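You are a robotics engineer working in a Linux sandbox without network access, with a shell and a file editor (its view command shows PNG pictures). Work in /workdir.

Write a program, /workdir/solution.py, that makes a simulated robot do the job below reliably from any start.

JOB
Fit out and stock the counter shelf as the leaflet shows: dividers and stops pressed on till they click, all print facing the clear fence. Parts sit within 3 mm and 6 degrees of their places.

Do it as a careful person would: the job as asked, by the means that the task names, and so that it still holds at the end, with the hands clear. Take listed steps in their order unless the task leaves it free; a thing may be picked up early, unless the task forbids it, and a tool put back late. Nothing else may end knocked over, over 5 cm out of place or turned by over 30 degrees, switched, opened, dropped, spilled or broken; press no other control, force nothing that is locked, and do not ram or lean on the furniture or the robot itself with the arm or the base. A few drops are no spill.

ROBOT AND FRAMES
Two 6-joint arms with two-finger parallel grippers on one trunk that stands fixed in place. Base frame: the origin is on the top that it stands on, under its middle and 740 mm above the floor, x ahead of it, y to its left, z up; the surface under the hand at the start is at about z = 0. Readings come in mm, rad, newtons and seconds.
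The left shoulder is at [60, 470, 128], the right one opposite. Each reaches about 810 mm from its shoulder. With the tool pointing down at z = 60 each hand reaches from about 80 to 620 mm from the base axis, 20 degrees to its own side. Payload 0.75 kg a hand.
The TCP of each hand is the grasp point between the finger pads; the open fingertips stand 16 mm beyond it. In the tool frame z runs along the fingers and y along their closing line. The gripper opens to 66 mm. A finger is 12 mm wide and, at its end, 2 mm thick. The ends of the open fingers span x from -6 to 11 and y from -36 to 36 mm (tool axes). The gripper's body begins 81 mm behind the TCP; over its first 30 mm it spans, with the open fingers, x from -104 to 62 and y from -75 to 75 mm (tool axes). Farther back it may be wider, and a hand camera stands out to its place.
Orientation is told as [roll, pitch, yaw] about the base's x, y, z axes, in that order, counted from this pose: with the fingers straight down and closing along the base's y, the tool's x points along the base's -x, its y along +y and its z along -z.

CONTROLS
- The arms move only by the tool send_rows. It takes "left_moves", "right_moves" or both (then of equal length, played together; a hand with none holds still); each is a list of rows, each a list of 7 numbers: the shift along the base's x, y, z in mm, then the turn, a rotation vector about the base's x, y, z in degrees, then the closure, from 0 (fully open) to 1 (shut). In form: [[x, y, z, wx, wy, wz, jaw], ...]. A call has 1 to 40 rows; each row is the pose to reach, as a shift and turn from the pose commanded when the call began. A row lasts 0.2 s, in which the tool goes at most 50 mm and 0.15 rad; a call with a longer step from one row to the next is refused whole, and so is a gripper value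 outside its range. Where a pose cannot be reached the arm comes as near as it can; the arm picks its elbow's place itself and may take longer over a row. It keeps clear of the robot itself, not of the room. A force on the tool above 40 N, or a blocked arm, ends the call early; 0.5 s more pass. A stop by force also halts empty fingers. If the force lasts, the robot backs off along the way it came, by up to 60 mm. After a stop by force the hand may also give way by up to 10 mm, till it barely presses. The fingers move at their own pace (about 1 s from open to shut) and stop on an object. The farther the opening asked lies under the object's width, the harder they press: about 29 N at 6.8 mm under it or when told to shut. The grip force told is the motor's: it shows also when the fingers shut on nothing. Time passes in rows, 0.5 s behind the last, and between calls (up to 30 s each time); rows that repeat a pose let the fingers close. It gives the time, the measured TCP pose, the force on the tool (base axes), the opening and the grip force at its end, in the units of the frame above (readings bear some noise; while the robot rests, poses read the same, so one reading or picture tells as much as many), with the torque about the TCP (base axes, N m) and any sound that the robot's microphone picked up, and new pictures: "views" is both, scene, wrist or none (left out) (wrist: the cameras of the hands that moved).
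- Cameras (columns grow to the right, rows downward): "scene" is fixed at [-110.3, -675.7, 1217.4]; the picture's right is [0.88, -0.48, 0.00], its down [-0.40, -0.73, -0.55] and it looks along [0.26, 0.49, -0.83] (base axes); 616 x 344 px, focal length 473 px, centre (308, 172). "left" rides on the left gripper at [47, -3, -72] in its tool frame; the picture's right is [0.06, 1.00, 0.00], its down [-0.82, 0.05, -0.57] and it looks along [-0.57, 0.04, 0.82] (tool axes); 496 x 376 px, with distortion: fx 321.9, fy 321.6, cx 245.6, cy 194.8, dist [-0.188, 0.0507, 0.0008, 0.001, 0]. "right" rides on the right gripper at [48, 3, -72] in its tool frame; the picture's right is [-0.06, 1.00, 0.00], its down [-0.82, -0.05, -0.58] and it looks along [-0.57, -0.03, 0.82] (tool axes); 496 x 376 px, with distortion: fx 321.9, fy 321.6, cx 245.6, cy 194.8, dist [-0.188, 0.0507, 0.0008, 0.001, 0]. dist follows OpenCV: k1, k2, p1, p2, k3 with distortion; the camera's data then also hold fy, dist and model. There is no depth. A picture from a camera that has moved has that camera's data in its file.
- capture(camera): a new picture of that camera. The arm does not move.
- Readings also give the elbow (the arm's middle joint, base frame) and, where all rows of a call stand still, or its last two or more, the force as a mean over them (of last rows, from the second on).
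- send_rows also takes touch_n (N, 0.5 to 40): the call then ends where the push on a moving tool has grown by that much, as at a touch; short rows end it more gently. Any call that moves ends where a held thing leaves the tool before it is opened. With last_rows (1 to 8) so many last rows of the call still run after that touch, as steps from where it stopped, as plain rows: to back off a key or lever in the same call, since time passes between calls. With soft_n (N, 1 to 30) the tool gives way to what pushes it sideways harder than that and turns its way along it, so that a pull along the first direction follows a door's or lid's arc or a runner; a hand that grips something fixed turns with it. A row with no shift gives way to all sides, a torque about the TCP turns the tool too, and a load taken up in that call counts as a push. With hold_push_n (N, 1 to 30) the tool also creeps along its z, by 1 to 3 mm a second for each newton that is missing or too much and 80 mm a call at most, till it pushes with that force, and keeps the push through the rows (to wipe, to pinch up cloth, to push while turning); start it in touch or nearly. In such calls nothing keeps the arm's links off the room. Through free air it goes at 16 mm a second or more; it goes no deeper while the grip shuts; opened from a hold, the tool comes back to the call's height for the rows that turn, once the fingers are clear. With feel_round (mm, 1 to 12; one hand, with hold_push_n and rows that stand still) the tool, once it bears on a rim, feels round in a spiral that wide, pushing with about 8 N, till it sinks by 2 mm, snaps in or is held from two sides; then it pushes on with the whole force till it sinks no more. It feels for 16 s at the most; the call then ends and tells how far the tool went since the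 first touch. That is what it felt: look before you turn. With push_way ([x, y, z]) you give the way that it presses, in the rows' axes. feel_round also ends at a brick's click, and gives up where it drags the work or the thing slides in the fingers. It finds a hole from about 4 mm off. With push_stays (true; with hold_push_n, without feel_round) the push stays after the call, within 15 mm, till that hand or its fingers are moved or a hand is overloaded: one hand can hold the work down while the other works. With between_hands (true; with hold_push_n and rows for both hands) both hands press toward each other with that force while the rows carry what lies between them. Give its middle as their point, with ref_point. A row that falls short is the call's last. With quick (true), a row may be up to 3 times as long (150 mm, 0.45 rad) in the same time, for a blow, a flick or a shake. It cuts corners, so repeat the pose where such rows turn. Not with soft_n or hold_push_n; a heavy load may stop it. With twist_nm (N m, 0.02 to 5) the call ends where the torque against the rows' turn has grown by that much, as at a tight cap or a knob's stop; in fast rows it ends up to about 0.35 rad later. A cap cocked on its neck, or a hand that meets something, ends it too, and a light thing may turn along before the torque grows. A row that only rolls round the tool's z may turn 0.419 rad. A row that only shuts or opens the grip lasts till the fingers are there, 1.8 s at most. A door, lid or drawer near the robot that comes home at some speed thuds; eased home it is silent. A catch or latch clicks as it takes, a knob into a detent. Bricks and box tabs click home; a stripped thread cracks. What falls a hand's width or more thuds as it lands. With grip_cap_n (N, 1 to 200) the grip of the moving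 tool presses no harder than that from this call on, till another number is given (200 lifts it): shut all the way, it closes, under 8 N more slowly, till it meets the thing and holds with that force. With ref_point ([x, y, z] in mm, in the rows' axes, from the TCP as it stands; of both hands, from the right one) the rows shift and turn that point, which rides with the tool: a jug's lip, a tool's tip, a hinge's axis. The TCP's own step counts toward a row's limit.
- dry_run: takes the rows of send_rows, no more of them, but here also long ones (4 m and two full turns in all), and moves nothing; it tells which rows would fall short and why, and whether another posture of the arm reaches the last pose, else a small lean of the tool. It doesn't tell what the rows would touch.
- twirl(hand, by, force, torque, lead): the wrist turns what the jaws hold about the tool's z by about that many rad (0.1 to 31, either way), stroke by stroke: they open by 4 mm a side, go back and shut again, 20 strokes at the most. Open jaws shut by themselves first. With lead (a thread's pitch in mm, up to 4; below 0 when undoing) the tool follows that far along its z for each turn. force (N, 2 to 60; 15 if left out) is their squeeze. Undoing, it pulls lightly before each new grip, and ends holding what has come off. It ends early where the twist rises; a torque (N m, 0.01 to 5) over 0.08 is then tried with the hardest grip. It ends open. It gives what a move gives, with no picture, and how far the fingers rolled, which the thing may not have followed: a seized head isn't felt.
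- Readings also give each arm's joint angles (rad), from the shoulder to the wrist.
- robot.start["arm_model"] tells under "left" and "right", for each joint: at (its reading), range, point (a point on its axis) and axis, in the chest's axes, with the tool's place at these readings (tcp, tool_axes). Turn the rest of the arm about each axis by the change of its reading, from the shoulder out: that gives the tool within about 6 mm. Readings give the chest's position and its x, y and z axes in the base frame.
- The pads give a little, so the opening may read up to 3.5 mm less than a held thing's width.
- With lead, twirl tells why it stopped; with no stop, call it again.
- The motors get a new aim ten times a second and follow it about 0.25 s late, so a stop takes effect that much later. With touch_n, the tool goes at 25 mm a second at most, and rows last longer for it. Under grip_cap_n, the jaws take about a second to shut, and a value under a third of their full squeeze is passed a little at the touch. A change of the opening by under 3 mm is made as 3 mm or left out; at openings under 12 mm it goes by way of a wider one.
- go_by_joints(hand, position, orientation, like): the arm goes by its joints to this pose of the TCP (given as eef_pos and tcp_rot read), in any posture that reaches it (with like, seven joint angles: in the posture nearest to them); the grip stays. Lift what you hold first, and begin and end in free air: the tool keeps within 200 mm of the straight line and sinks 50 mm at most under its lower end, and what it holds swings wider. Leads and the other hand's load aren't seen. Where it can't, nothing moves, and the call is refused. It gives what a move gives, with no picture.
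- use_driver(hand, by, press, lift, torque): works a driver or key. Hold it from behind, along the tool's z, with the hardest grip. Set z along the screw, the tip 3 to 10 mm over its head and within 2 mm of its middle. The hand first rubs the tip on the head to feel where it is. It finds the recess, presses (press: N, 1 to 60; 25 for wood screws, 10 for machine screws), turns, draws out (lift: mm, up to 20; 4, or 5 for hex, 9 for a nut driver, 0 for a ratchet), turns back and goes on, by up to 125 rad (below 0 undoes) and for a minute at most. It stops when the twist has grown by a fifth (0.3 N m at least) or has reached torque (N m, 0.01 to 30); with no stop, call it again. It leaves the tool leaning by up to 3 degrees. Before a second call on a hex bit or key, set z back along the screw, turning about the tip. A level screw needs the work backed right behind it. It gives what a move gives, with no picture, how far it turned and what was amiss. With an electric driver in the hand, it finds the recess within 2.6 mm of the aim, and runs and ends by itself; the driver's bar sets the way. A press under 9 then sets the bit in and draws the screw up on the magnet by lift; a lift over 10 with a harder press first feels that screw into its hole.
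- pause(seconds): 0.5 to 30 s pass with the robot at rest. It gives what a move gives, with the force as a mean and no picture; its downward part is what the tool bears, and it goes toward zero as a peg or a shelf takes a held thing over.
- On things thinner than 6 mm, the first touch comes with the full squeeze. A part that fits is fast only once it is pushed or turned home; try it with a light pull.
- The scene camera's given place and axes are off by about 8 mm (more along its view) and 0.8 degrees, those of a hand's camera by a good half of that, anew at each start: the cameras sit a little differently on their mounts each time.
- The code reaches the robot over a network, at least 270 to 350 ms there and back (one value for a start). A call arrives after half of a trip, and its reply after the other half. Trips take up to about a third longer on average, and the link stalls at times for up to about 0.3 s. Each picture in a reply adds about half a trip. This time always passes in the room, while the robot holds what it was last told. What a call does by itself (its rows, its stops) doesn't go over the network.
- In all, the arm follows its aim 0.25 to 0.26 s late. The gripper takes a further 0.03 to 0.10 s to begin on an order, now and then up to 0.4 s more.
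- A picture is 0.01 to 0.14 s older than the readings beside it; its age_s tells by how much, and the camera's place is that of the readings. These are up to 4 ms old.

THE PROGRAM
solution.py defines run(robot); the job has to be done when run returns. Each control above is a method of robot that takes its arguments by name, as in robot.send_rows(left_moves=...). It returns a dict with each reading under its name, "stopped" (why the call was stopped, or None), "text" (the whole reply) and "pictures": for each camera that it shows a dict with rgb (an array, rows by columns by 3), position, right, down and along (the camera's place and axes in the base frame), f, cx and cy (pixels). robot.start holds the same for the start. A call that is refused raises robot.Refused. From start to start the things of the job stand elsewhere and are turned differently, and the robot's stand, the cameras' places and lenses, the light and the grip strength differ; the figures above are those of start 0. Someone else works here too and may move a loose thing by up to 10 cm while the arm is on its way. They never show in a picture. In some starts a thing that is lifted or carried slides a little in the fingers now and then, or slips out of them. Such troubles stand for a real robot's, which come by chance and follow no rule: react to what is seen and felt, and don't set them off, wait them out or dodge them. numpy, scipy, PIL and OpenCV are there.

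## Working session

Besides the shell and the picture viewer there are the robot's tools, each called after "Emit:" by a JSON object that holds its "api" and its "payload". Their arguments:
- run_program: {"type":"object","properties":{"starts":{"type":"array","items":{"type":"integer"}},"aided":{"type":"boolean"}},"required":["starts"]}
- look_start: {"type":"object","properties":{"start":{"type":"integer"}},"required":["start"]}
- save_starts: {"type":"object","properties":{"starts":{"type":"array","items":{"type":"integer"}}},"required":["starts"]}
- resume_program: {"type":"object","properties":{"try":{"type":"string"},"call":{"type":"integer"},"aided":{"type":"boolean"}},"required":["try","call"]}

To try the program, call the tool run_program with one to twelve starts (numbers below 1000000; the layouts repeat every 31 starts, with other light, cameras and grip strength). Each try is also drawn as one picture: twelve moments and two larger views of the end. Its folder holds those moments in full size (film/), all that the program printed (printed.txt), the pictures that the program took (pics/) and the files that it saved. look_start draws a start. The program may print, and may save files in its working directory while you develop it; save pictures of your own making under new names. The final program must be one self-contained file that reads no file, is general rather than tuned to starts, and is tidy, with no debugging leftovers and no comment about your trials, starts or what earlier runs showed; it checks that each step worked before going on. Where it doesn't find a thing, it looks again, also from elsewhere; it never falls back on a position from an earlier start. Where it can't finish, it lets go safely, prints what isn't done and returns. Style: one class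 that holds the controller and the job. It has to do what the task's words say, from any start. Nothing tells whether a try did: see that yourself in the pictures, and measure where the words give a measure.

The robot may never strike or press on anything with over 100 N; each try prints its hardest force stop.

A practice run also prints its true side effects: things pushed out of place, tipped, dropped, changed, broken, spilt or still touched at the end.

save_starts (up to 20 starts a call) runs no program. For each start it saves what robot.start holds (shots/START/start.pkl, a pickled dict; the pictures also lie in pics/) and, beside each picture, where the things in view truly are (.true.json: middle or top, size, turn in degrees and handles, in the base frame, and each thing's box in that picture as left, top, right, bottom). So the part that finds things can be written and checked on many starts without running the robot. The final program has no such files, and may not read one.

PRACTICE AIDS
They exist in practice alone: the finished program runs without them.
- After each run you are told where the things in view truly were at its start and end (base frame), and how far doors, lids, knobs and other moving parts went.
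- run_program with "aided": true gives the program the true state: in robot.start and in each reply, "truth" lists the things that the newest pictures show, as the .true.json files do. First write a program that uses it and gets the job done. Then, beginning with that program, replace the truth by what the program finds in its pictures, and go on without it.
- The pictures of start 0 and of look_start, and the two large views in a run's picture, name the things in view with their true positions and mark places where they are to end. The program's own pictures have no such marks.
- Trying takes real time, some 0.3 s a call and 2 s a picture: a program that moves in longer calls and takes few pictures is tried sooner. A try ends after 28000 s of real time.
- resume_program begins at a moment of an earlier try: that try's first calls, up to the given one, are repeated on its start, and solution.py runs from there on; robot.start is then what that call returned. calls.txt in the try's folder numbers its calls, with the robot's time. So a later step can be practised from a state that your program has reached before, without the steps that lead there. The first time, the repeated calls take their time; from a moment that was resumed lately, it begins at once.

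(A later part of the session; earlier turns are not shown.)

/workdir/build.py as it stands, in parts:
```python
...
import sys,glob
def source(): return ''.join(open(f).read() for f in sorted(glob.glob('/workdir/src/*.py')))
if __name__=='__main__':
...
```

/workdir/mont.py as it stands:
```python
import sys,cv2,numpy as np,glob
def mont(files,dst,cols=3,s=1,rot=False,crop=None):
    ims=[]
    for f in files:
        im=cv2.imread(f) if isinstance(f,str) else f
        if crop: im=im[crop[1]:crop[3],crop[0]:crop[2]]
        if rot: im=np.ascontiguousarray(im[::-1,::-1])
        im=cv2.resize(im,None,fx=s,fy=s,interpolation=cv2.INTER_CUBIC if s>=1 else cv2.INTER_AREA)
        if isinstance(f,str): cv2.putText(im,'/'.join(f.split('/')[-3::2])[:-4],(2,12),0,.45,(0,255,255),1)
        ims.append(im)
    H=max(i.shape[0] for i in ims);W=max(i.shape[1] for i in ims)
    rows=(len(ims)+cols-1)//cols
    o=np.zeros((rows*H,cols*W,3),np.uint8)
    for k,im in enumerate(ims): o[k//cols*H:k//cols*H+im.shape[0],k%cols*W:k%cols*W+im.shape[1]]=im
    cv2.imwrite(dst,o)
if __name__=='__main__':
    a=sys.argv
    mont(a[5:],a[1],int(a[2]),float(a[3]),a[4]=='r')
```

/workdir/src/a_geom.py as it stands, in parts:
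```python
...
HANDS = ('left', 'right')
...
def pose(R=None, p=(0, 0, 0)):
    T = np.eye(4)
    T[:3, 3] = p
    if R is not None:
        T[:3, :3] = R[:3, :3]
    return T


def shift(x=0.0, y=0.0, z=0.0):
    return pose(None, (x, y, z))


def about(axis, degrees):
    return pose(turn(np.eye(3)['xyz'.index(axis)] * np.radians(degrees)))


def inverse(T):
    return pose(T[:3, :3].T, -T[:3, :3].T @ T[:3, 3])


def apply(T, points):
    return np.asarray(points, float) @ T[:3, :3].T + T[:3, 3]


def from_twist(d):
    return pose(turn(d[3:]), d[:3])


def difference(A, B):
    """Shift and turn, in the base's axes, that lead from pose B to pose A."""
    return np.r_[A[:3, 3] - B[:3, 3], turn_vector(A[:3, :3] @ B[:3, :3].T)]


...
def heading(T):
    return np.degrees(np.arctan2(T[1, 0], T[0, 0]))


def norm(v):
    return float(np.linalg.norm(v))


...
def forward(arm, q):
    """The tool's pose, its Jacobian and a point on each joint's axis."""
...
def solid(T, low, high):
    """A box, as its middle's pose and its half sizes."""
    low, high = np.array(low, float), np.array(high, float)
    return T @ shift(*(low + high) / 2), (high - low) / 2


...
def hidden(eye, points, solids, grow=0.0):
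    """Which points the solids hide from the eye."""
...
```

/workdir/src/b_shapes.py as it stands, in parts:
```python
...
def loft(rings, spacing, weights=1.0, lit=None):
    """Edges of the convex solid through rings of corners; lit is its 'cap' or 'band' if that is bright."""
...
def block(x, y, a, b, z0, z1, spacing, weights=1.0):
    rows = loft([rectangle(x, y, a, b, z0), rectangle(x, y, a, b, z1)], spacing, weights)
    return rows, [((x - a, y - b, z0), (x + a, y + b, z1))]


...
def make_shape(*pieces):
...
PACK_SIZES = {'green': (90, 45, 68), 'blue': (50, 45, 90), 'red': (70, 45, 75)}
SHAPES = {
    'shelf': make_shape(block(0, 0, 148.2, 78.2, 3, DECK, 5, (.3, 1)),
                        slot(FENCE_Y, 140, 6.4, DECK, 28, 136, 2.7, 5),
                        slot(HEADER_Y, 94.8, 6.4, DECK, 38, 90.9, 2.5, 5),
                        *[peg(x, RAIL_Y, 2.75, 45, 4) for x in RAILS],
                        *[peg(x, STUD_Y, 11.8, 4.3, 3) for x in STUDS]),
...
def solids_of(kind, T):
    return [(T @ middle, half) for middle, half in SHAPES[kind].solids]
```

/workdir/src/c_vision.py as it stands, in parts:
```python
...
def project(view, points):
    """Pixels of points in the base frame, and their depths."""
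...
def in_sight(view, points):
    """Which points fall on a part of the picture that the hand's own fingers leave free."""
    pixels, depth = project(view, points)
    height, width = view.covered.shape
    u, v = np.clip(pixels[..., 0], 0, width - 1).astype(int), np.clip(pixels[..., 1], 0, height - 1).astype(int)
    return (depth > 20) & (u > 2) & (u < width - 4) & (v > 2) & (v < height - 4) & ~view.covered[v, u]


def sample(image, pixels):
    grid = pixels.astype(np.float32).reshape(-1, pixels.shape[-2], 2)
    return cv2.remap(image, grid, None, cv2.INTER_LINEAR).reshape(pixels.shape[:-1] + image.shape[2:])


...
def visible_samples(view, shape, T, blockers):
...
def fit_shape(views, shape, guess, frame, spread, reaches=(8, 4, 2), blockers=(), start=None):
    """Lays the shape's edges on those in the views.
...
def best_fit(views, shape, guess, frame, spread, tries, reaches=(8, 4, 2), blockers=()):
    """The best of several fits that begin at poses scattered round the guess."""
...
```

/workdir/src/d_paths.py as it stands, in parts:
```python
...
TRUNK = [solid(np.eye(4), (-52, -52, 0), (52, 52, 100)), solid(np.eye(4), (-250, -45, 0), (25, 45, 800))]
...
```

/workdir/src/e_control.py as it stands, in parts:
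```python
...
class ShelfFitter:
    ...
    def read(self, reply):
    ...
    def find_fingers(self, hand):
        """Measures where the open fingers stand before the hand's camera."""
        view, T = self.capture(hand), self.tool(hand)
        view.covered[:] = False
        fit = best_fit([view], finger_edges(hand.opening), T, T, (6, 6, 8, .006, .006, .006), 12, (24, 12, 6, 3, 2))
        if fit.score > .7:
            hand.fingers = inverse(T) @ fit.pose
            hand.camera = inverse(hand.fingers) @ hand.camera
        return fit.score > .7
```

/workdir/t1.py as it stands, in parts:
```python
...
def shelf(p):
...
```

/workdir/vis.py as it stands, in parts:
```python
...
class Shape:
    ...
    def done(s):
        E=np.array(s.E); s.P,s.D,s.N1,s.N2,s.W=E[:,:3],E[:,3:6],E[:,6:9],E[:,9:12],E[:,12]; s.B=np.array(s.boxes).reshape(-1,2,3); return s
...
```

```bash
cd /workdir; cat > data.py <<'EOF'
import pickle,glob,os,numpy as np,build,time,sys
from mont import mont
exec(build.source())
np.set_printoptions(precision=1,suppress=True,linewidth=200)
KIND={'counter shelf':'shelf','front fence':'fence','header board':'header','dish bar pack':'green','freshener pack':'blue','rose soap pack':'red','lane divider':'divider','back stop':'stop','panel holder':'holder','counter shelf leaflet':'leaflet','offer sign leaflet':'leaflet'}
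def true_things(r):
    t=r.get('truth') or []
    return t if isinstance(t,list) else t['things']
def true_pose(t):
    k=KIND.get(t['name']); c=t['centre']
    if k=='stop': return shift(*c)@about('z',t['yaw'])@about('x',t['tilt'])@shift(z=-21)
    return shift(c[0],c[1],t['foot_top_z'][0])@about('z',t['yaw']+(90 if k=='divider' else 0))
def layout(C):
    out=[]
    for n,k,r in C:
        for t in true_things(r):
            if not any(o['name']==t['name'] and norm(np.array(o['centre'])-t['centre'])<5 for o in out): out.append(t)
    return out
class Replay:
    def __init__(s,start): s.start=start; s.next=None
    def capture(s,camera): return s.next
def load(d):
    """job, views (fingers calibrated, arm not), layout"""
    C=pickle.load(open(d+'/log.pkl','rb')); rp=Replay(C[0][2]); j=ShelfFitter(rp); V=[]; done=set()
    for n,k,r in C[1:]:
        if n=='send_rows': j.read(r)
        if n=='capture':
            h=j.hands[k['camera']]; rp.next=r
            if h.name not in done: done.add(h.name); assert j.find_fingers(h)
            else: V.append(j.capture(h))
    return j,V,layout(C)
def draw(im,view,kind,T,col=(0,255,255),s=1):
    sh=SHAPES[kind]; i=visible_samples(view,sh,T,[])
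    for p in project(view,apply(T,sh.points[i]))[0]: cv2.circle(im,tuple(np.round((p+.5)*s-.5).astype(int).tolist()),0,col,-1)
    return im
def bgr(view,s=1): return cv2.resize(view.rgb[...,::-1],None,fx=s,fy=s,interpolation=cv2.INTER_CUBIC) if s!=1 else view.rgb[...,::-1].copy()
SURVEYS=sorted(glob.glob('runs/011_start*'))
EOF
python3 - <<'EOF'
import sys; sys.path.insert(0,'/workdir')
s=open('/workdir/src/e_control.py').read()
s=s.replace("""            hand.camera = inverse(hand.fingers) @ hand.camera
""","""            hand.camera = inverse(hand.fingers) @ hand.camera
            hand.arm = corrected_arm(hand, hand.errors)
""")
open('/workdir/src/e_control.py','w').write(s)
s=open('/workdir/src/d_paths.py').read()
s+='''

# ---------------------------------------------------------------- calibration

def corrected_arm(hand, errors):
    """The arm up to the true fingers, given the errors of its six joints and of its camera's mount."""
    mount = hand.camera @ from_twist(errors[6:]) @ inverse(hand.camera)
    return Record(**{**vars(hand.model), 'zero': hand.model.zero - errors[:6],
                     'tool': hand.model.tool @ mount})
'''
open('/workdir/src/d_paths.py','w').write(s)
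EOF
cd /workdir; cat runs/011_start3{1,3}/say.txt | grep -c True; cat runs/011_start*/say.txt | grep -E 'True$|^(left|right).*False \[' | sort | uniq -c | head; cat > t10.py <<'EOF'
exec(open('data.py').read())
ims=[]
for d in SURVEYS:
    j,V,L=load(d); sh=[t for t in L if t['name']=='counter shelf'][0]; T=true_pose(sh)
    for h in HANDS:
        n=[len(visible_samples(v,SHAPES['shelf'],T,[])) if v.hand.name==h else 0 for v in V[:]]
        v=V[int(np.argmax(n))]; ims.append(draw(bgr(v),v,'shelf',T))
mont(ims,'v/a.png',5,.6,True)
EOF
python3 t10.py
```

```text
73
```

View /workdir/v/a.png

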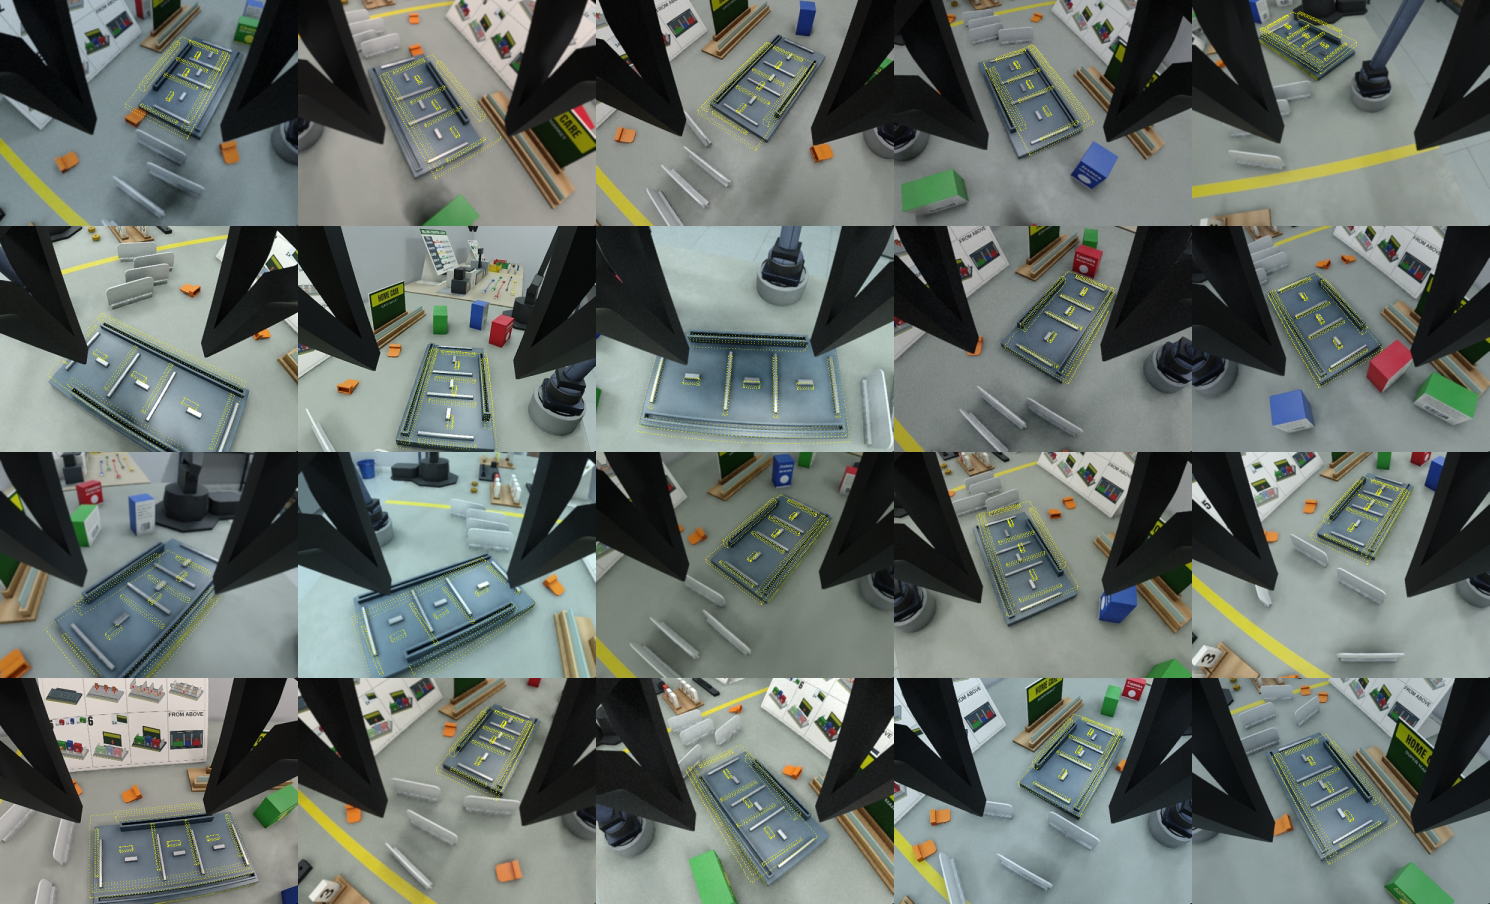

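```bash
cd /workdir; cat >> src/d_paths.py <<'EOF'


ERROR_SPREAD = np.array([.03, .015, .015, .05, .05, .05, 4, 4, 6, .006, .006, .006])
SIGHTING_SPREAD = np.array([.6, .6, .6, .002, .002, .002])


def twist_between(A, B):
    T = inverse(A) @ B
    return np.r_[T[:3, 3], cv2.Rodrigues(T[:3, :3])[0][:, 0]]


def make_sighting(view, fit):
    """The shelf as the camera sees it, and the weights for a misfit, taken in the shelf's frame."""
    camera = inverse(fit.pose) @ view.pose
    R = camera[:3, :3]
    carry = np.block([[R, np.cross(camera[:3, 3], R.T).T], [np.zeros((3, 3)), R]]) * SIGHTING_SPREAD
    covariance = np.linalg.inv(fit.information) + carry @ carry.T
    return Record(hand=view.hand, q=view.q, shelf=inverse(camera), weights=np.linalg.inv(np.linalg.cholesky(covariance)))


def on_table(x, y, degrees):
    return shift(x, y) @ about('z', degrees)


def fit_errors(hands, sightings, shelf):
    """The errors of each arm and the shelf's pose that explain the sightings, and each one's misfit."""
    def misfits(x):
        arms = {hand.name: corrected_arm(hand, errors * ERROR_SPREAD) for hand, errors in zip(hands, x[3:].reshape(-1, 12))}
        T = on_table(*x[:3])
        return np.array([s.weights @ twist_between(T, forward(arms[s.hand.name], s.q)[0] @ s.hand.camera @ s.shelf)
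                         for s in sightings])

    def residuals(x):
        rows = misfits(x)
        squares = (rows ** 2).sum(1, keepdims=True) / 30 + 1e-9
        return np.r_[(rows * np.sqrt(np.log1p(squares) / squares)).ravel(), x[3:]]

    x = np.concatenate([[*shelf[:2, 3], heading(shelf)], *[hand.errors / ERROR_SPREAD for hand in hands]])
    x = least_squares(lambda x: np.r_[misfits(x).ravel(), x[3:]], x, loss='soft_l1', f_scale=3, max_nfev=15).x
    x = least_squares(residuals, x, max_nfev=15).x
    return x[3:].reshape(-1, 12) * ERROR_SPREAD, on_table(*x[:3]), np.linalg.norm(misfits(x), axis=1)
EOF
cat > t11.py <<'EOF'
exec(open('data.py').read())
for d in SURVEYS:
    t0=time.time(); j,V,L=load(d); sh=[t for t in L if t['name']=='counter shelf'][0]; T=true_pose(sh); S=[]; sc=[]
    for v in V:
        if len(visible_samples(v,SHAPES['shelf'],T,[]))<350: continue
        f=best_fit([v],SHAPES['shelf'],T,v.pose,(8,8,8,.04,.04,.04),8,(24,12,6,3,2))
        if f.score>.45:
            f=fit_shape([v],SHAPES['shelf'],f.pose,f.pose,(50,50,50,.3,.3,.3),(3,2)); S.append(make_sighting(v,f))
        sc.append((v.hand.name[0],round(f.score,2)))
    t1=time.time(); E,Ts,m=fit_errors(list(j.hands.values()),S,T)
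    print(d,round(t1-t0,1),round(time.time()-t1,1),' '.join(f'{a}{b}' for a,b in sc)); print('  ',difference(Ts,T)[:2],round(heading(Ts)-heading(T),1),m, '\n  ',np.degrees(E[:,:6]).ravel(),E[:,6:9].ravel())
    pickle.dump((E,Ts),open(d+'/cal.pkl','wb'))
EOF
python3 t11.py
```

```text
runs/011_start31 11.4 1.8 l0.67 l0.71 l0.64 l0.71 l0.58 l0.6 l0.64 l0.72 l0.72 r0.74 r0.65 r0.71 r0.68 r0.72 r0.79 r0.64 r0.62 r0.69 r0.69 r0.73 r0.66 r0.63
   [ 0.2 -2.9] -0.1 [2.4 3.1 2.5 3.9 3.  6.4 2.2 3.8 4.9 3.2 7.1 4.  1.9 4.2 3.4 6.1 4.1 1.3 2.3 5.3 2.1 3.4] 
   [ 1.1  1.2 -0.9 -3.2 -0.   2.5  2.   1.2 -0.6 -6.3  0.2 -1.5] [-1.1  3.  -1.7  0.2  1.1 -3.2]
runs/011_start32 12.7 1.8 l0.77 l0.78 l0.8 l0.78 l0.75 l0.76 l0.74 l0.7 l0.77 l0.76 l0.79 l0.79 r0.77 r0.66 r0.78 r0.75 r0.67 r0.71 r0.72 r0.65 r0.75 r0.71 r0.71
   [-1.3  3.4] 0.8 [3.6 2.1 2.3 1.4 3.5 4.1 3.9 2.7 2.6 2.7 2.2 0.8 2.  1.1 3.2 4.1 2.7 4.3 2.4 1.7 2.9 2.8 3.5] 
   [-0.1  0.1  0.1 -1.8  2.   1.3  2.6  0.4 -0.4 -4.8 -1.  -0.7] [ 0.1  1.2 -2.1 -0.7  0.8 -1.6]
runs/011_start33 7.8 1.0 l0.72 l0.72 l0.67 l0.69 r0.86 r0.8 r0.84 r0.81 r0.78 r0.79 r0.81 r0.74 r0.79 r0.8 r0.76 r0.72
   [6.6 0.5] 0.5 [2.5 1.9 2.1 3.6 3.7 3.6 2.6 3.1 2.9 2.8 2.7 2.7 2.4 3.4 1.5 2.5] 
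   [-1.  -0.7 -0.1  2.1 -0.4  1.1  0.8  0.6 -0.2 -0.6 -2.4  0.1] [-0.8  2.7 -3.8  0.9  0.5 -1.6]
runs/011_start34 14.2 2.0 l0.69 l0.8 l0.76 l0.79 l0.8 l0.74 l0.72 l0.75 l0.76 l0.72 l0.78 l0.75 l0.79 l0.82 r0.81 r0.69 r0.77 r0.79 r0.77 r0.75 r0.72 r0.71 r0.74 r0.77 r0.81 r0.73 r0.71 r0.69
   [-0.9  0.4] 0.1 [3.7 3.  3.9 2.8 3.5 3.5 3.3 2.7 4.  2.8 1.8 1.8 2.9 2.1 3.  3.6 3.7 0.9 2.3 2.3 2.4 1.7 2.4 2.4 1.3 3.1 1.5 2.9] 
   [-0.7 -0.  -0.2  0.9  1.9 -1.5  0.8  0.  -0.4 -1.6 -0.1 -0.6] [ 0.6  0.1 -1.3  0.3 -0.4 -0.8]
runs/011_start35 12.6 1.9 l0.74 l0.75 l0.77 l0.76 l0.8 l0.87 l0.7 l0.7 l0.72 l0.78 l0.72 l0.78 r0.74 r0.76 r0.75 r0.78 r0.8 r0.85 r0.71 r0.72 r0.73 r0.76 r0.75 r0.76 r0.71
   [-0.4 -0.1] -0.2 [2.6 3.5 1.6 3.2 3.9 2.  3.3 1.2 2.  3.6 1.7 2.9 2.2 5.7 4.6 3.  3.3 2.1 4.8 3.1 2.7 1.8 1.9 1.7 2.3] 
   [-0.7 -0.3  0.3  2.3 -0.3  1.5 -0.8 -0.1  0.3  1.4  0.5  2.1] [ 0.2 -0.7 -1.8  0.2 -0.7 -2.8]
runs/011_start36 9.4 1.2 l0.79 l0.72 l0.73 l0.75 l0.65 l0.64 l0.69 r0.76 r0.75 r0.78 r0.77 r0.78 r0.73 r0.79 r0.75 r0.67 r0.75
   [-1.4  0.3] 0.4 [2.9 2.2 1.7 2.8 3.7 1.6 2.  2.2 2.4 2.1 2.5 1.8 1.6 1.6 1.2 1.1 6.3] 
   [ 0.8  0.2 -0.5 -3.4  1.7  0.9  1.6 -0.2  0.  -3.3 -0.6 -4.6] [ 0.2 -0.6  1.2 -0.3 -1.  -1. ]
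runs/011_start37 13.8 1.8 l0.73 l0.76 l0.78 l0.8 l0.83 l0.73 l0.73 l0.73 l0.76 l0.67 l0.77 r0.77 r0.77 r0.77 r0.78 r0.83 r0.79 r0.7 r0.71 r0.71 r0.78 r0.77 r0.74 r0.72 r0.76
   [3.7 3.1] 0.6 [2.6 2.  3.  2.2 2.4 2.6 2.2 1.5 2.8 2.6 2.5 3.6 5.2 3.4 1.7 2.6 3.  2.5 2.9 2.6 2.3 2.2 3.7 1.2 1.6] 
   [-0.   0.   0.1 -1.6 -0.  -0.2  0.7 -0.4  0.  -0.4 -2.6  3. ] [ 0.7  0.5 -2.1 -0.1 -0.4 -1. ]
runs/011_start38 11.4 1.7 l0.84 l0.76 l0.71 l0.68 l0.69 l0.71 l0.7 l0.75 r0.74 r0.78 r0.77 r0.79 r0.84 r0.79 r0.77 r0.82 r0.77 r0.77 r0.79 r0.75 r0.71
   [1.6 0.4] 0.5 [1.  3.6 2.8 4.  2.7 4.2 2.  3.7 2.  3.  1.7 3.5 3.1 2.2 2.5 3.3 2.  2.4 2.6 2.4 3.1] 
   [ 0.2  0.4 -0.5 -2.1  1.1 -0.4  2.2  0.5 -0.5 -4.7 -1.3 -0.4] [-0.6  1.2 -0.3  0.3 -0.2 -1. ]
runs/011_start39 10.7 1.4 l0.77 l0.74 l0.66 l0.75 l0.58 l0.62 l0.63 l0.72 r0.78 r0.71 r0.74 r0.82 r0.84 r0.73 r0.74 r0.73 r0.75 r0.75 r0.74 r0.71
   [2.8 5.1] 0.8 [2.5 3.4 2.4 3.2 7.7 8.4 2.5 4.5 2.7 3.1 2.5 1.8 2.2 5.6 5.6 0.9 1.3 3.9 2.1 1.6] 
   [-1.  -0.2 -0.1 -0.3  2.   1.2 -0.5 -0.2 -0.1  3.5 -1.7  1.9] [ 0.3 -0.5 -2.2 -0.3  0.3 -1.6]
runs/011_start40 11.6 1.6 l0.75 l0.77 l0.74 l0.77 l0.68 l0.7 l0.7 l0.76 l0.76 r0.78 r0.72 r0.78 r0.79 r0.76 r0.83 r0.69 r0.7 r0.75 r0.74 r0.76 r0.73 r0.72
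   [-0.6 -1.5] -0.1 [2.5 4.5 1.4 1.4 2.8 2.9 1.9 3.6 2.4 2.5 5.3 4.  2.3 3.2 3.7 4.5 2.8 2.  1.9 3.7 1.6 2.1] 
   [-0.2 -0.3 -0.3  1.1 -0.2  2.5  0.4  0.3 -0.3 -1.9  1.   0.3] [ 0.4 -0.6 -1.3 -0.   0.7 -1.7]
```

```bash
cd /workdir; cat >> data.py <<'EOF'
def load_cal(d):
    j,V,L=load(d); E,Ts=pickle.load(open(d+'/cal.pkl','rb'))
    for h,e in zip(j.hands.values(),E): h.errors=e; h.arm=corrected_arm(h,e)
    for v in V: v.pose=forward(v.hand.arm,v.q)[0]@v.hand.camera
    T=true_pose([t for t in L if t['name']=='counter shelf'][0]); G=Ts@inverse(T)
    return j,V,[Record(kind=KIND.get(t['name'],t['name']),pose=G@true_pose(t),t=t) for t in L],Ts
EOF
cat > t12.py <<'EOF'
exec(open('data.py').read())
np.set_printoptions(precision=2)
from collections import defaultdict
S=defaultdict(list)
def logc(rgb):
    l=np.log(rgb.astype(np.float32)+8); return np.stack([l[...,0]-l[...,1],l[...,2]-l[...,1],l.mean(-1)],-1)
for d in SURVEYS:
    j,V,TH,Ts=load_cal(d)
    sol=[s for t in TH if t.kind in SHAPES for s in solids_of(t.kind,t.pose)]+[solid(t.pose,(-215,-100,0),(215,100,265)) for t in TH if t.kind=='leaflet']+TRUNK
    G=np.stack(np.meshgrid(np.arange(130,600,10),np.arange(-500,300,10),[.5]),-1).reshape(-1,3).astype(float)
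    for h in HANDS:
        vs=[v for v in V if v.hand.name==h]; per=[]
        for v in vs:
            P=G[in_sight(v,G)]; P=P[~hidden(v.pose[:3,3],P,sol,5)]
            if len(P)>60: per.append(np.median(logc(sample(v.rgb,project(v,P)[0])),0))
        per=np.array(per); w=np.median(per,0); print(d[-2:],h[0],w,per.std(0),end=' | ' if h=='left' else '\n')
        for v in vs:
            def add(name,P):
                P=P[in_sight(v,P)]
                if len(P): P=P[~hidden(v.pose[:3,3],P,sol,0)]
                if len(P): S[name].append(logc(sample(v.rgb,project(v,P)[0]))-w)
            add('table',G[::7][~hidden(v.pose[:3,3],G[::7],sol,6)])
            rg=np.random.default_rng(0)
            for t in TH:
                def face(name,lo,hi): add(name,apply(t.pose,rg.uniform(lo,hi,(20,3))))
                if t.kind in PACK_SIZES:
                    a,b,c=np.array(PACK_SIZES[t.kind])/[2,2,1]
                    face(t.kind+' top',(-a+9,-b+9,c+.3),(a-9,b-9,c+.4)); face(t.kind+' front',(-a+8,-b-.4,8),(a-8,-b-.3,c-8)); face(t.kind+' back',(-a+12,b+.3,12),(a-12,b+.4,c-12)); face(t.kind+' side',(a+.3,-b+9,9),(a+.4,b-9,c-9))
                if t.kind=='shelf': face('deck',(-125,-50,18.3),(-35,-14,18.4)); face('deck',(55,14,18.3),(125,50,18.4))
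                if t.kind=='stop': face('stop',(-8,1.6,15),(8,1.7,30))
                if t.kind=='divider': face('divider',(-35,1.6,20),(35,1.7,45)); face('divider',(-35,-1.7,20),(35,-1.6,45))
                if t.kind=='holder': face('holder',(-130,-8,8.3),(130,8,8.4))
                if t.kind=='header': face('header low',(-70,-2.4,30),(70,-2.3,60)); face('header band',(-80,-2.4,92),(80,-2.3,122)); face('header back',(-70,2.3,30),(70,2.4,120))
                if t.kind=='fence': face('fence',(-120,-2.4,22),(120,-2.3,30))
for k,v in sorted(S.items()):
    v=np.vstack(v); print(f'{k:12}',len(v),*[n+str(np.percentile(v[:,i],[2,15,50,85,98])) for i,n in enumerate('abL')])
EOF
python3 t12.py
```

```text
31 l [-0.12  0.03  4.97] [0.   0.   0.08] | 31 r [ 0.01 -0.04  5.04] [0.   0.   0.05]
32 l [-0.03 -0.03  5.07] [0.   0.   0.06] | 32 r [-0.04 -0.01  5.07] [0.   0.   0.07]
33 l [-0.05 -0.04  5.04] [0.   0.   0.05] | 33 r [-0.06 -0.04  5.14] [0.   0.   0.09]
34 l [-0.08 -0.05  5.11] [0.  0.  0.1] | 34 r [-0.09 -0.03  5.19] [0.   0.   0.05]
35 l [-0.05 -0.02  4.94] [0.   0.   0.04] | 35 r [-0.07 -0.01  5.01] [0.   0.   0.04]
36 l [-0.08 -0.01  5.16] [0.   0.   0.06] | 36 r [-0.15 -0.01  5.13] [0.   0.   0.06]
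37 l [-0.07 -0.08  4.81] [0.   0.   0.04] | 37 r [-0.05 -0.06  4.98] [0.   0.   0.06]
38 l [-0.07 -0.03  5.07] [0.   0.   0.03] | 38 r [ 0.01 -0.05  5.08] [0.   0.   0.04]
39 l [-0.04 -0.07  5.  ] [0.   0.   0.06] | 39 r [-0.06 -0.05  5.16] [0.   0.   0.05]
40 l [-0.11  0.01  5.15] [0.   0.   0.04] | 40 r [-0.1   0.    5.06] [0.   0.   0.03]
blue back    715 a[-0.1  -0.02  0.    0.02  0.03] b[-0.03 -0.02  0.01  0.03  0.22] L[-0.65 -0.38 -0.13  0.05  0.14]
blue front   645 a[-0.6  -0.43 -0.12 -0.03 -0.  ] b[0.08 0.11 0.35 0.83 0.96] L[-1.38 -1.05 -0.4   0.04  0.27]
blue side    904 a[-0.54 -0.5  -0.31 -0.07 -0.02] b[0.03 0.17 0.62 0.81 0.85] L[-1.34 -1.06 -0.85 -0.33 -0.03]
blue top     1272 a[-0.5  -0.38 -0.24 -0.17 -0.1 ] b[0.34 0.42 0.49 0.6  0.66] L[-0.51 -0.42 -0.24 -0.12 -0.01]
deck         6711 a[-0.19 -0.14 -0.11 -0.06 -0.02] b[0.08 0.1  0.13 0.15 0.16] L[-0.6  -0.42 -0.28 -0.13  0.07]
divider      8936 a[-0.02 -0.01  0.    0.02  0.03] b[-0.01  0.02  0.03  0.04  0.05] L[-0.37 -0.2  -0.04  0.09  0.23]
fence        1940 a[-0.1  -0.09 -0.06  0.03  0.14] b[-0.17 -0.1  -0.05 -0.02 -0.  ] L[-0.63 -0.44 -0.27 -0.15 -0.05]
green back   677 a[-0.55 -0.32  0.    0.02  0.03] b[-0.45 -0.26  0.    0.02  0.04] L[-0.73 -0.36 -0.1   0.11  0.17]
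green front  790 a[-1.06 -0.76 -0.27 -0.02  0.05] b[-1.26 -1.03 -0.62 -0.27 -0.09] L[-1.53 -1.17 -0.62 -0.34 -0.12]
green side   592 a[-1.08 -1.02 -0.86 -0.48 -0.09] b[-1.   -0.95 -0.82 -0.45 -0.08] L[-1.41 -1.22 -1.01 -0.64 -0.31]
green top    1569 a[-0.8  -0.66 -0.55 -0.45 -0.35] b[-0.7  -0.58 -0.47 -0.38 -0.28] L[-0.57 -0.46 -0.3  -0.17 -0.02]
header back  19 a[0.02 0.04 0.14 0.23 0.27] b[-0.28 -0.24 -0.13 -0.02 -0.01] L[-1.36 -1.3  -0.7  -0.11 -0.03]
header band  1283 a[-0.37 -0.06  0.01  0.02  0.04] b[-2.28 -2.07 -1.56 -1.16 -0.5 ] L[-1.98 -1.42 -0.77 -0.53 -0.3 ]
header low   1485 a[-0.76 -0.65 -0.52 -0.38 -0.11] b[-0.84 -0.75 -0.64 -0.52 -0.38] L[-2.02 -1.87 -1.7  -1.5  -1.04]
holder       1118 a[-0.01  0.11  0.18  0.21  0.24] b[-0.31 -0.24 -0.19 -0.12 -0.03] L[-0.53 -0.36 -0.19 -0.05  0.05]
red back     536 a[-0.02  0.    0.02  0.04  0.53] b[-0.02 -0.01  0.01  0.03  0.05] L[-0.64 -0.39 -0.08  0.07  0.15]
red front    740 a[0.05 0.1  0.59 1.59 1.77] b[0.01 0.05 0.08 0.22 0.33] L[-1.44 -1.26 -0.53 -0.03  0.11]
red side     758 a[0.03 0.25 0.67 1.35 1.62] b[-0.02  0.    0.03  0.11  0.21] L[-1.46 -1.24 -0.58 -0.33  0.01]
red top      1239 a[0.5  0.74 0.95 1.25 1.46] b[0.08 0.12 0.17 0.25 0.32] L[-0.66 -0.51 -0.35 -0.17 -0.04]
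stop         6254 a[0.38 0.45 0.52 0.6  0.65] b[-1.28 -1.05 -0.74 -0.44 -0.26] L[-0.59 -0.42 -0.27 -0.12  0.03]
table        29260 a[-0.02 -0.01  0.    0.01  0.02] b[-0.03 -0.01  0.    0.01  0.02] L[-0.32 -0.11 -0.    0.07  0.12]
```

```bash
cd /workdir; cat > src/c_wsearch.py <<'EOF'


# ---------------------------------------------------------------- colours and plans
# A tint is (red over green, blue over green, lightness), each as a logarithm and relative to the table.

COLOURS = {
    'shelf': ((-.25, .065, -2.2), (.0, .25, .15)),
    'holder': ((.09, -.42, -.9), (.3, -.07, .2)),
    'stop': ((.32, -2.5, -1.4), (1.0, -.2, .3)),
    'green': ((-1.5, -1.3, -1.1), (-.25, -.2, .3)),
    'blue': ((-.9, .28, -1.5), (-.05, 1.2, .3)),
    'red': ((.42, -.06, -1.6), (2.2, .45, .3)),
    'band': ((-.15, -3.0, -1.4), (.15, -.7, .2)),
    'table': ((-.03, -.035, -.5), (.03, .02, .25)),
    'paper': ((-.02, .0, .06), (.08, .09, .9)),
}
WORK_AREA = (-70, -720), (720, 620)


def log_tints(rgb):
    red, green, blue = np.moveaxis(np.log(rgb.astype(np.float32) + 8), -1, 0)
    return np.stack([red - green, blue - green, (red + green + blue) / 3], -1)


def table_tint(views):
    """The commonest tint of the table's top in these views."""
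    cells = plan_cells((100, -500), (500, 500), 0, 15).reshape(-1, 3)
    tints = np.vstack([log_tints(sample(cv2.blur(view.rgb, (5, 5)), project(view, cells)[0]))[in_sight(view, cells)]
                       for view in views])
    tint = np.median(tints, 0)
    for width in (2, 1, 1):
        tint = np.median(tints[(np.abs(tints - tint) < width * np.array([.025, .025, .3])).all(1)], 0)
    return tint


def tints(view):
    if view.tints is None:
        view.tints = log_tints(cv2.GaussianBlur(view.rgb.astype(np.float32), (0, 0), .9)) - view.hand.table
    return view.tints


def coloured(view, colour):
    low, high = COLOURS[colour]
    return ((tints(view) > low) & (tints(view) < high)).all(2).astype(np.float32)


def bright_lines(view):
    """How far each pixel stands out as part of a thin, pale line."""
    light = cv2.GaussianBlur(log_tints(view.rgb)[..., 2], (0, 0), .7)
    ridge = cv2.morphologyEx(light, cv2.MORPH_TOPHAT, cv2.getStructuringElement(cv2.MORPH_ELLIPSE, (9, 9)))
    pale = (np.abs(tints(view)[..., :2] - (0, .03)) < .06).all(2) & (tints(view)[..., 2] > -.1)
    return cv2.dilate(np.clip(ridge / .12, 0, 1) * pale, np.ones((2, 2))).astype(np.float32)


def plan_cells(low, high, z, size):
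    x, y = np.meshgrid(np.arange(low[0], high[0], size), np.arange(low[1], high[1], size))
    return np.stack([x, y, np.full_like(x, z)], -1).astype(float)


def plan_of(views, images, cells):
    """The mean of the images over a level grid of cells, and by how much the views see each cell."""
    total, seen = np.zeros((2, *cells.shape[:2]), np.float32)
    for view, image in zip(views, images):
        distance = np.linalg.norm(cells - view.pose[:3, 3], axis=2)
        weight = in_sight(view, cells) * np.minimum(1, (450 / distance) ** 4)
        total += weight * sample(image, project(view, cells)[0])
        seen += weight
    return total / (seen + 1e-6), seen


def best_places(plan, cells, template, angles, count, apart):
    """Where a template of weighted rectangles (x0, y0, x1, y1, weight) scores highest: (score, x, y, degrees)."""
    size = cells[0, 1, 0] - cells[0, 0, 0]
    reach = int(1.42 * np.abs(np.array(template)[:, :4]).max() / size) + 1
    x, y = np.meshgrid(*[np.arange(-reach, reach + 1) * size] * 2)
    scores = []
    for angle in np.radians(angles):
        u, v = x * np.cos(angle) + y * np.sin(angle), y * np.cos(angle) - x * np.sin(angle)
        kernel = np.zeros_like(u)
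        for x0, y0, x1, y1, weight in template:
            inside = (np.clip(np.minimum(u - x0, x1 - u) / size + .5, 0, 1)
                      * np.clip(np.minimum(v - y0, y1 - v) / size + .5, 0, 1))
            kernel += weight * inside / inside.sum()
        scores.append(cv2.filter2D(plan, -1, kernel, borderType=cv2.BORDER_CONSTANT))
    best, which, places = np.max(scores, 0), np.argmax(scores, 0), []
    for _ in range(count):
        k = np.unravel_index(best.argmax(), best.shape)
        places.append((float(best[k]), *cells[k][:2], float(angles[which[k]])))
        best[np.linalg.norm(cells - cells[k], axis=2) < apart] = -1
    return places


def outlined(a, b, rim):
    """A template for a rectangle with half sides a and b that stands out from a rim round it."""
    share = a * b / ((a + rim) * (b + rim) - a * b)
    return [(-a, -b, a, b, 1 + share), (-a - rim, -b - rim, a + rim, b + rim, -1 - share)]
EOF
cat > t13.py <<'EOF'
exec(open('data.py').read())
ims=[]
for d in [SURVEYS[int(a)] for a in sys.argv[1:]]:
    j,V,TH,Ts=load_cal(d)
    for h in j.hands.values(): h.table=table_tint([v for v in V if v.hand is h])
    def pl(f,z,s=3):
        c=plan_cells(*WORK_AREA,z,s); p,n=plan_of(V,[f(v) for v in V],c); return p,n
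    t=time.time()
    a=np.stack([pl(lambda v:coloured(v,k),PACK_SIZES[k][2])[0] for k in ('blue','green','red')],-1)
    p,n=pl(lambda v:coloured(v,'stop'),8); a+=p[...,None]*(0,.6,1)
    a+=pl(lambda v:coloured(v,'holder'),12)[0][...,None]*(.3,.5,.6); a+=pl(lambda v:coloured(v,'shelf'),18)[0][...,None]*(.6,.4,.3)
    b=np.repeat(pl(bright_lines,55)[0][...,None],3,2)
    c=np.stack([pl(lambda v:coloured(v,'paper'),0)[0],pl(lambda v:coloured(v,'table'),0)[0]*.6,np.clip(n/6,0,1)*.0+(n<.3)*.5],-1)
    print(time.time()-t)
    ims+=[(np.clip(x,0,1)*255).astype(np.uint8).transpose(1,0,2)[::-1,::-1] for x in (a,b,c)]
mont(ims,'v/a.png',3,1.1)
EOF
python3 t13.py 0 2 5 8
```

```text
5.983377933502197
5.716559648513794
5.868107318878174
5.904677629470825
```

View /workdir/v/a.png

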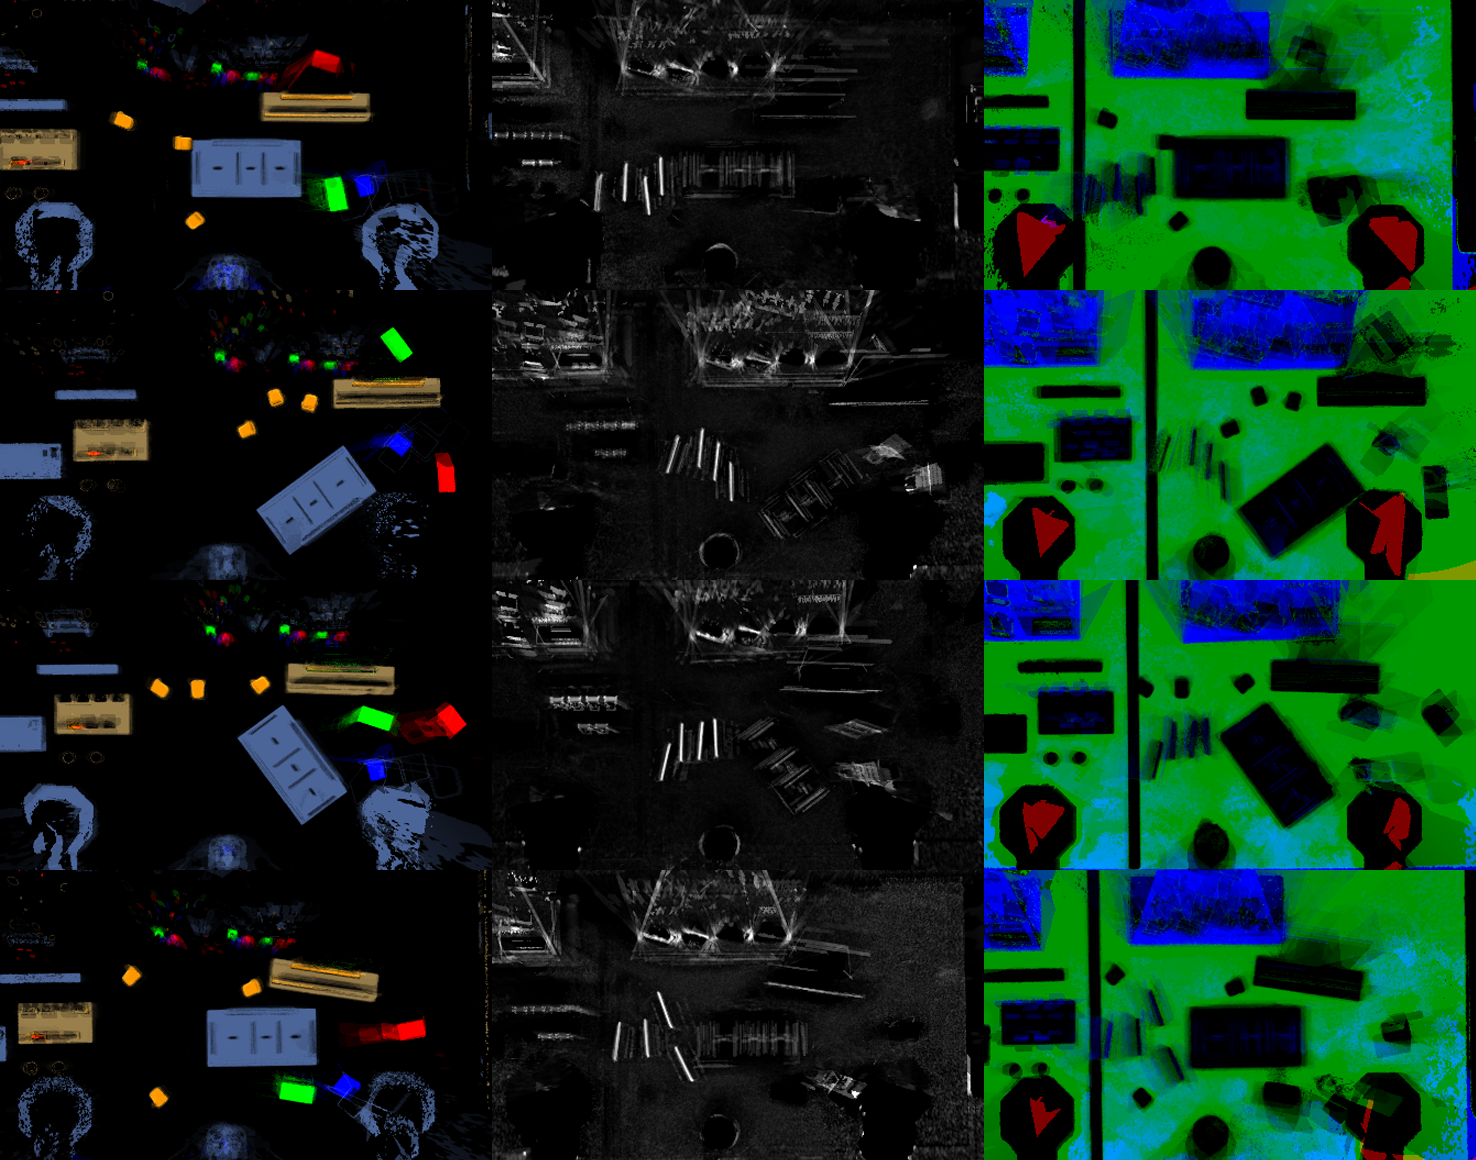

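```bash
cd /workdir; cat > t14.py <<'EOF'
exec(open('data.py').read())
ims=[]
for d in [SURVEYS[i] for i in (2,3)]:
    j,V,TH,Ts=load_cal(d); H=[t for t in TH if t.kind=='holder'][0]; hd=[t for t in TH if t.kind=='header'][0]
    f=fit_shape(V,SHAPES['header'],hd.pose,hd.pose,(5,5,1,.01,.01,.02)); T=f.pose@shift(0,-24,-8); print(f.score)
    sc=[len(visible_samples(v,SHAPES['holder'],T,[]))/norm(v.pose[:3,3]-T[:3,3]) for v in V]
    for i in np.argsort(sc)[::-1][:3]:
        v=V[i]; im=bgr(v,3)
        if len(ims)%3==0: draw(im,v,'holder',T,s=3); draw(im,v,'fence',T@shift(0,-24,8),(255,0,255),3)
        c=(project(v,apply(T,[[60,0,20]]))[0][0]*3).astype(int); c=np.clip(c,[250,220],[1488-250,1128-220]); ims.append(im[c[1]-220:c[1]+220,c[0]-250:c[0]+250])
mont(ims,'v/a.png',3,1,True)
EOF
python3 t14.py
```

```text
0.5589410623762522
0.5585089651466262
```

View /workdir/v/a.png

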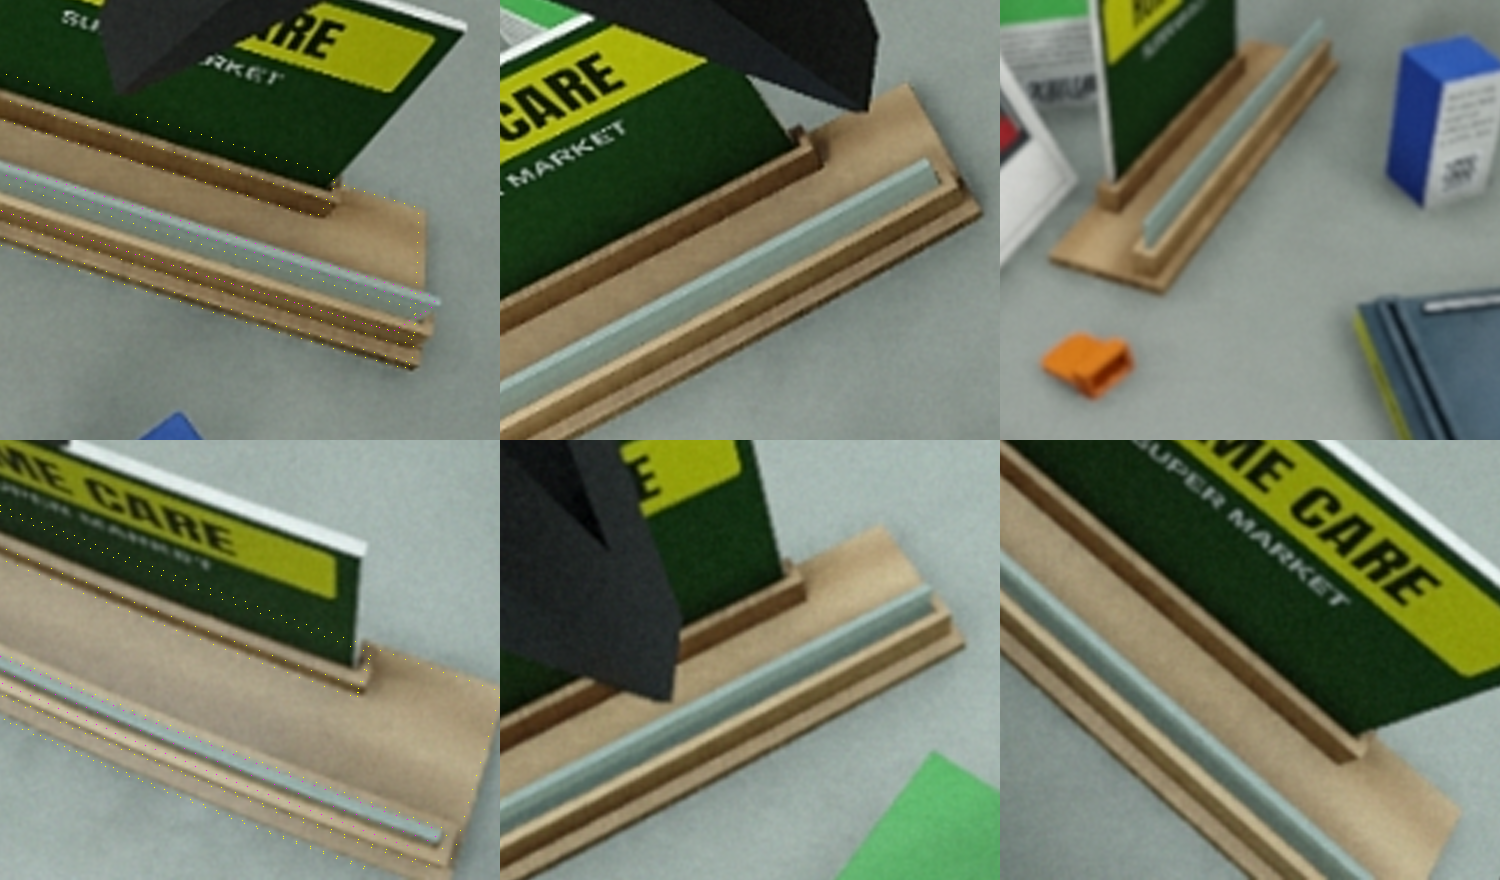

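```bash
cd /workdir; cat > t15.py <<'EOF'
exec(open('data.py').read())
D=[];LF=[]
for d in [SURVEYS[i] for i in (1,2,3,4,7,9)]:
    j,V,TH,Ts=load_cal(d); H=[t for t in TH if t.kind=='holder'][0]; hd=[t for t in TH if t.kind=='header'][0]
    sc=[len(visible_samples(v,SHAPES['holder'],H.pose,[]))/norm(v.pose[:3,3]-H.pose[:3,3]) for v in V]
    for i in np.argsort(sc)[::-1][:4]: D.append([V[i],H.pose])
    lf=[t for t in TH if t.t['name']=='counter shelf leaflet'][0]; LF.append((V,lf.pose))
def shape(p): return make_shape(block(0,0,p[0],p[1],0,p[2],5,(.4,1)),block(0,-24,p[3],p[4],p[2],p[5],5),block(0,24,p[6],p[7],p[2],p[8],5))
def score(p,refit=False):
    s=shape(p); o=[]
    for x in D:
        bl=solids_of('header',x[1]@shift(0,24,8))+solids_of('fence',x[1]@shift(0,-24,8))
        f=fit_shape([x[0]],s,x[1],x[1],(2,2,1,.003,.003,.01),(5,3,2) if refit else (2,),bl); o.append(f.score)
        if refit: x[1]=f.pose
    return np.mean(o)
p=np.array([145,37.5,8,141,8,25,96,8,25.])
for step in (2,1,.5):
    best=score(p,True); best=score(p)
    for i in range(9):
        for sg in (1,-1):
            while True:
                q=p.copy(); q[i]+=sg*step; s=score(q)
                if s>best: p,best=q,s
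                else: break
    print(step,p,best)
def leaf(p): return make_shape((loft([[(-210,p[0],p[1]),(210,p[0],p[1]),(210,p[2],265),(-210,p[2],265)],[(-210,p[0]+2,p[1]-1),(210,p[0]+2,p[1]-1),(210,p[2]+2,264),(-210,p[2]+2,264)]],10),[]))
for y0 in (-99,-96,-93):
    print(y0,[ (y1,round(np.mean([fit_shape(V,leaf([y0,2,y1]),T,T,(3,3,.5,.002,.002,.01),(5,3,2)).score for V,T in LF[:3]]),2)) for y1 in (20,30,35,40,45,50,60,75,90)])
EOF
python3 t15.py
```

```text
2 [145.   37.5   8.  141.    8.   25.   96.    8.   25. ] 0.8325726173464879
1 [145.   37.5   8.  141.    7.   24.   95.    7.   24. ] 0.8693744339017043
0.5 [144.5  37.    7.5 140.5   7.   24.5  95.5   7.   24. ] 0.8874105229599714
-99 [(20, np.float64(0.51)), (30, np.float64(0.56)), (35, np.float64(0.57)), (40, np.float64(0.59)), (45, np.float64(0.59)), (50, np.float64(0.57)), (60, np.float64(0.52)), (75, np.float64(0.44)), (90, np.float64(0.43))]
-96 [(20, np.float64(0.51)), (30, np.float64(0.54)), (35, np.float64(0.56)), (40, np.float64(0.58)), (45, np.float64(0.6)), (50, np.float64(0.59)), (60, np.float64(0.55)), (75, np.float64(0.46)), (90, np.float64(0.44))]
-93 [(20, np.float64(0.5)), (30, np.float64(0.52)), (35, np.float64(0.55)), (40, np.float64(0.57)), (45, np.float64(0.59)), (50, np.float64(0.6)), (60, np.float64(0.57)), (75, np.float64(0.48)), (90, np.float64(0.44))]
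```

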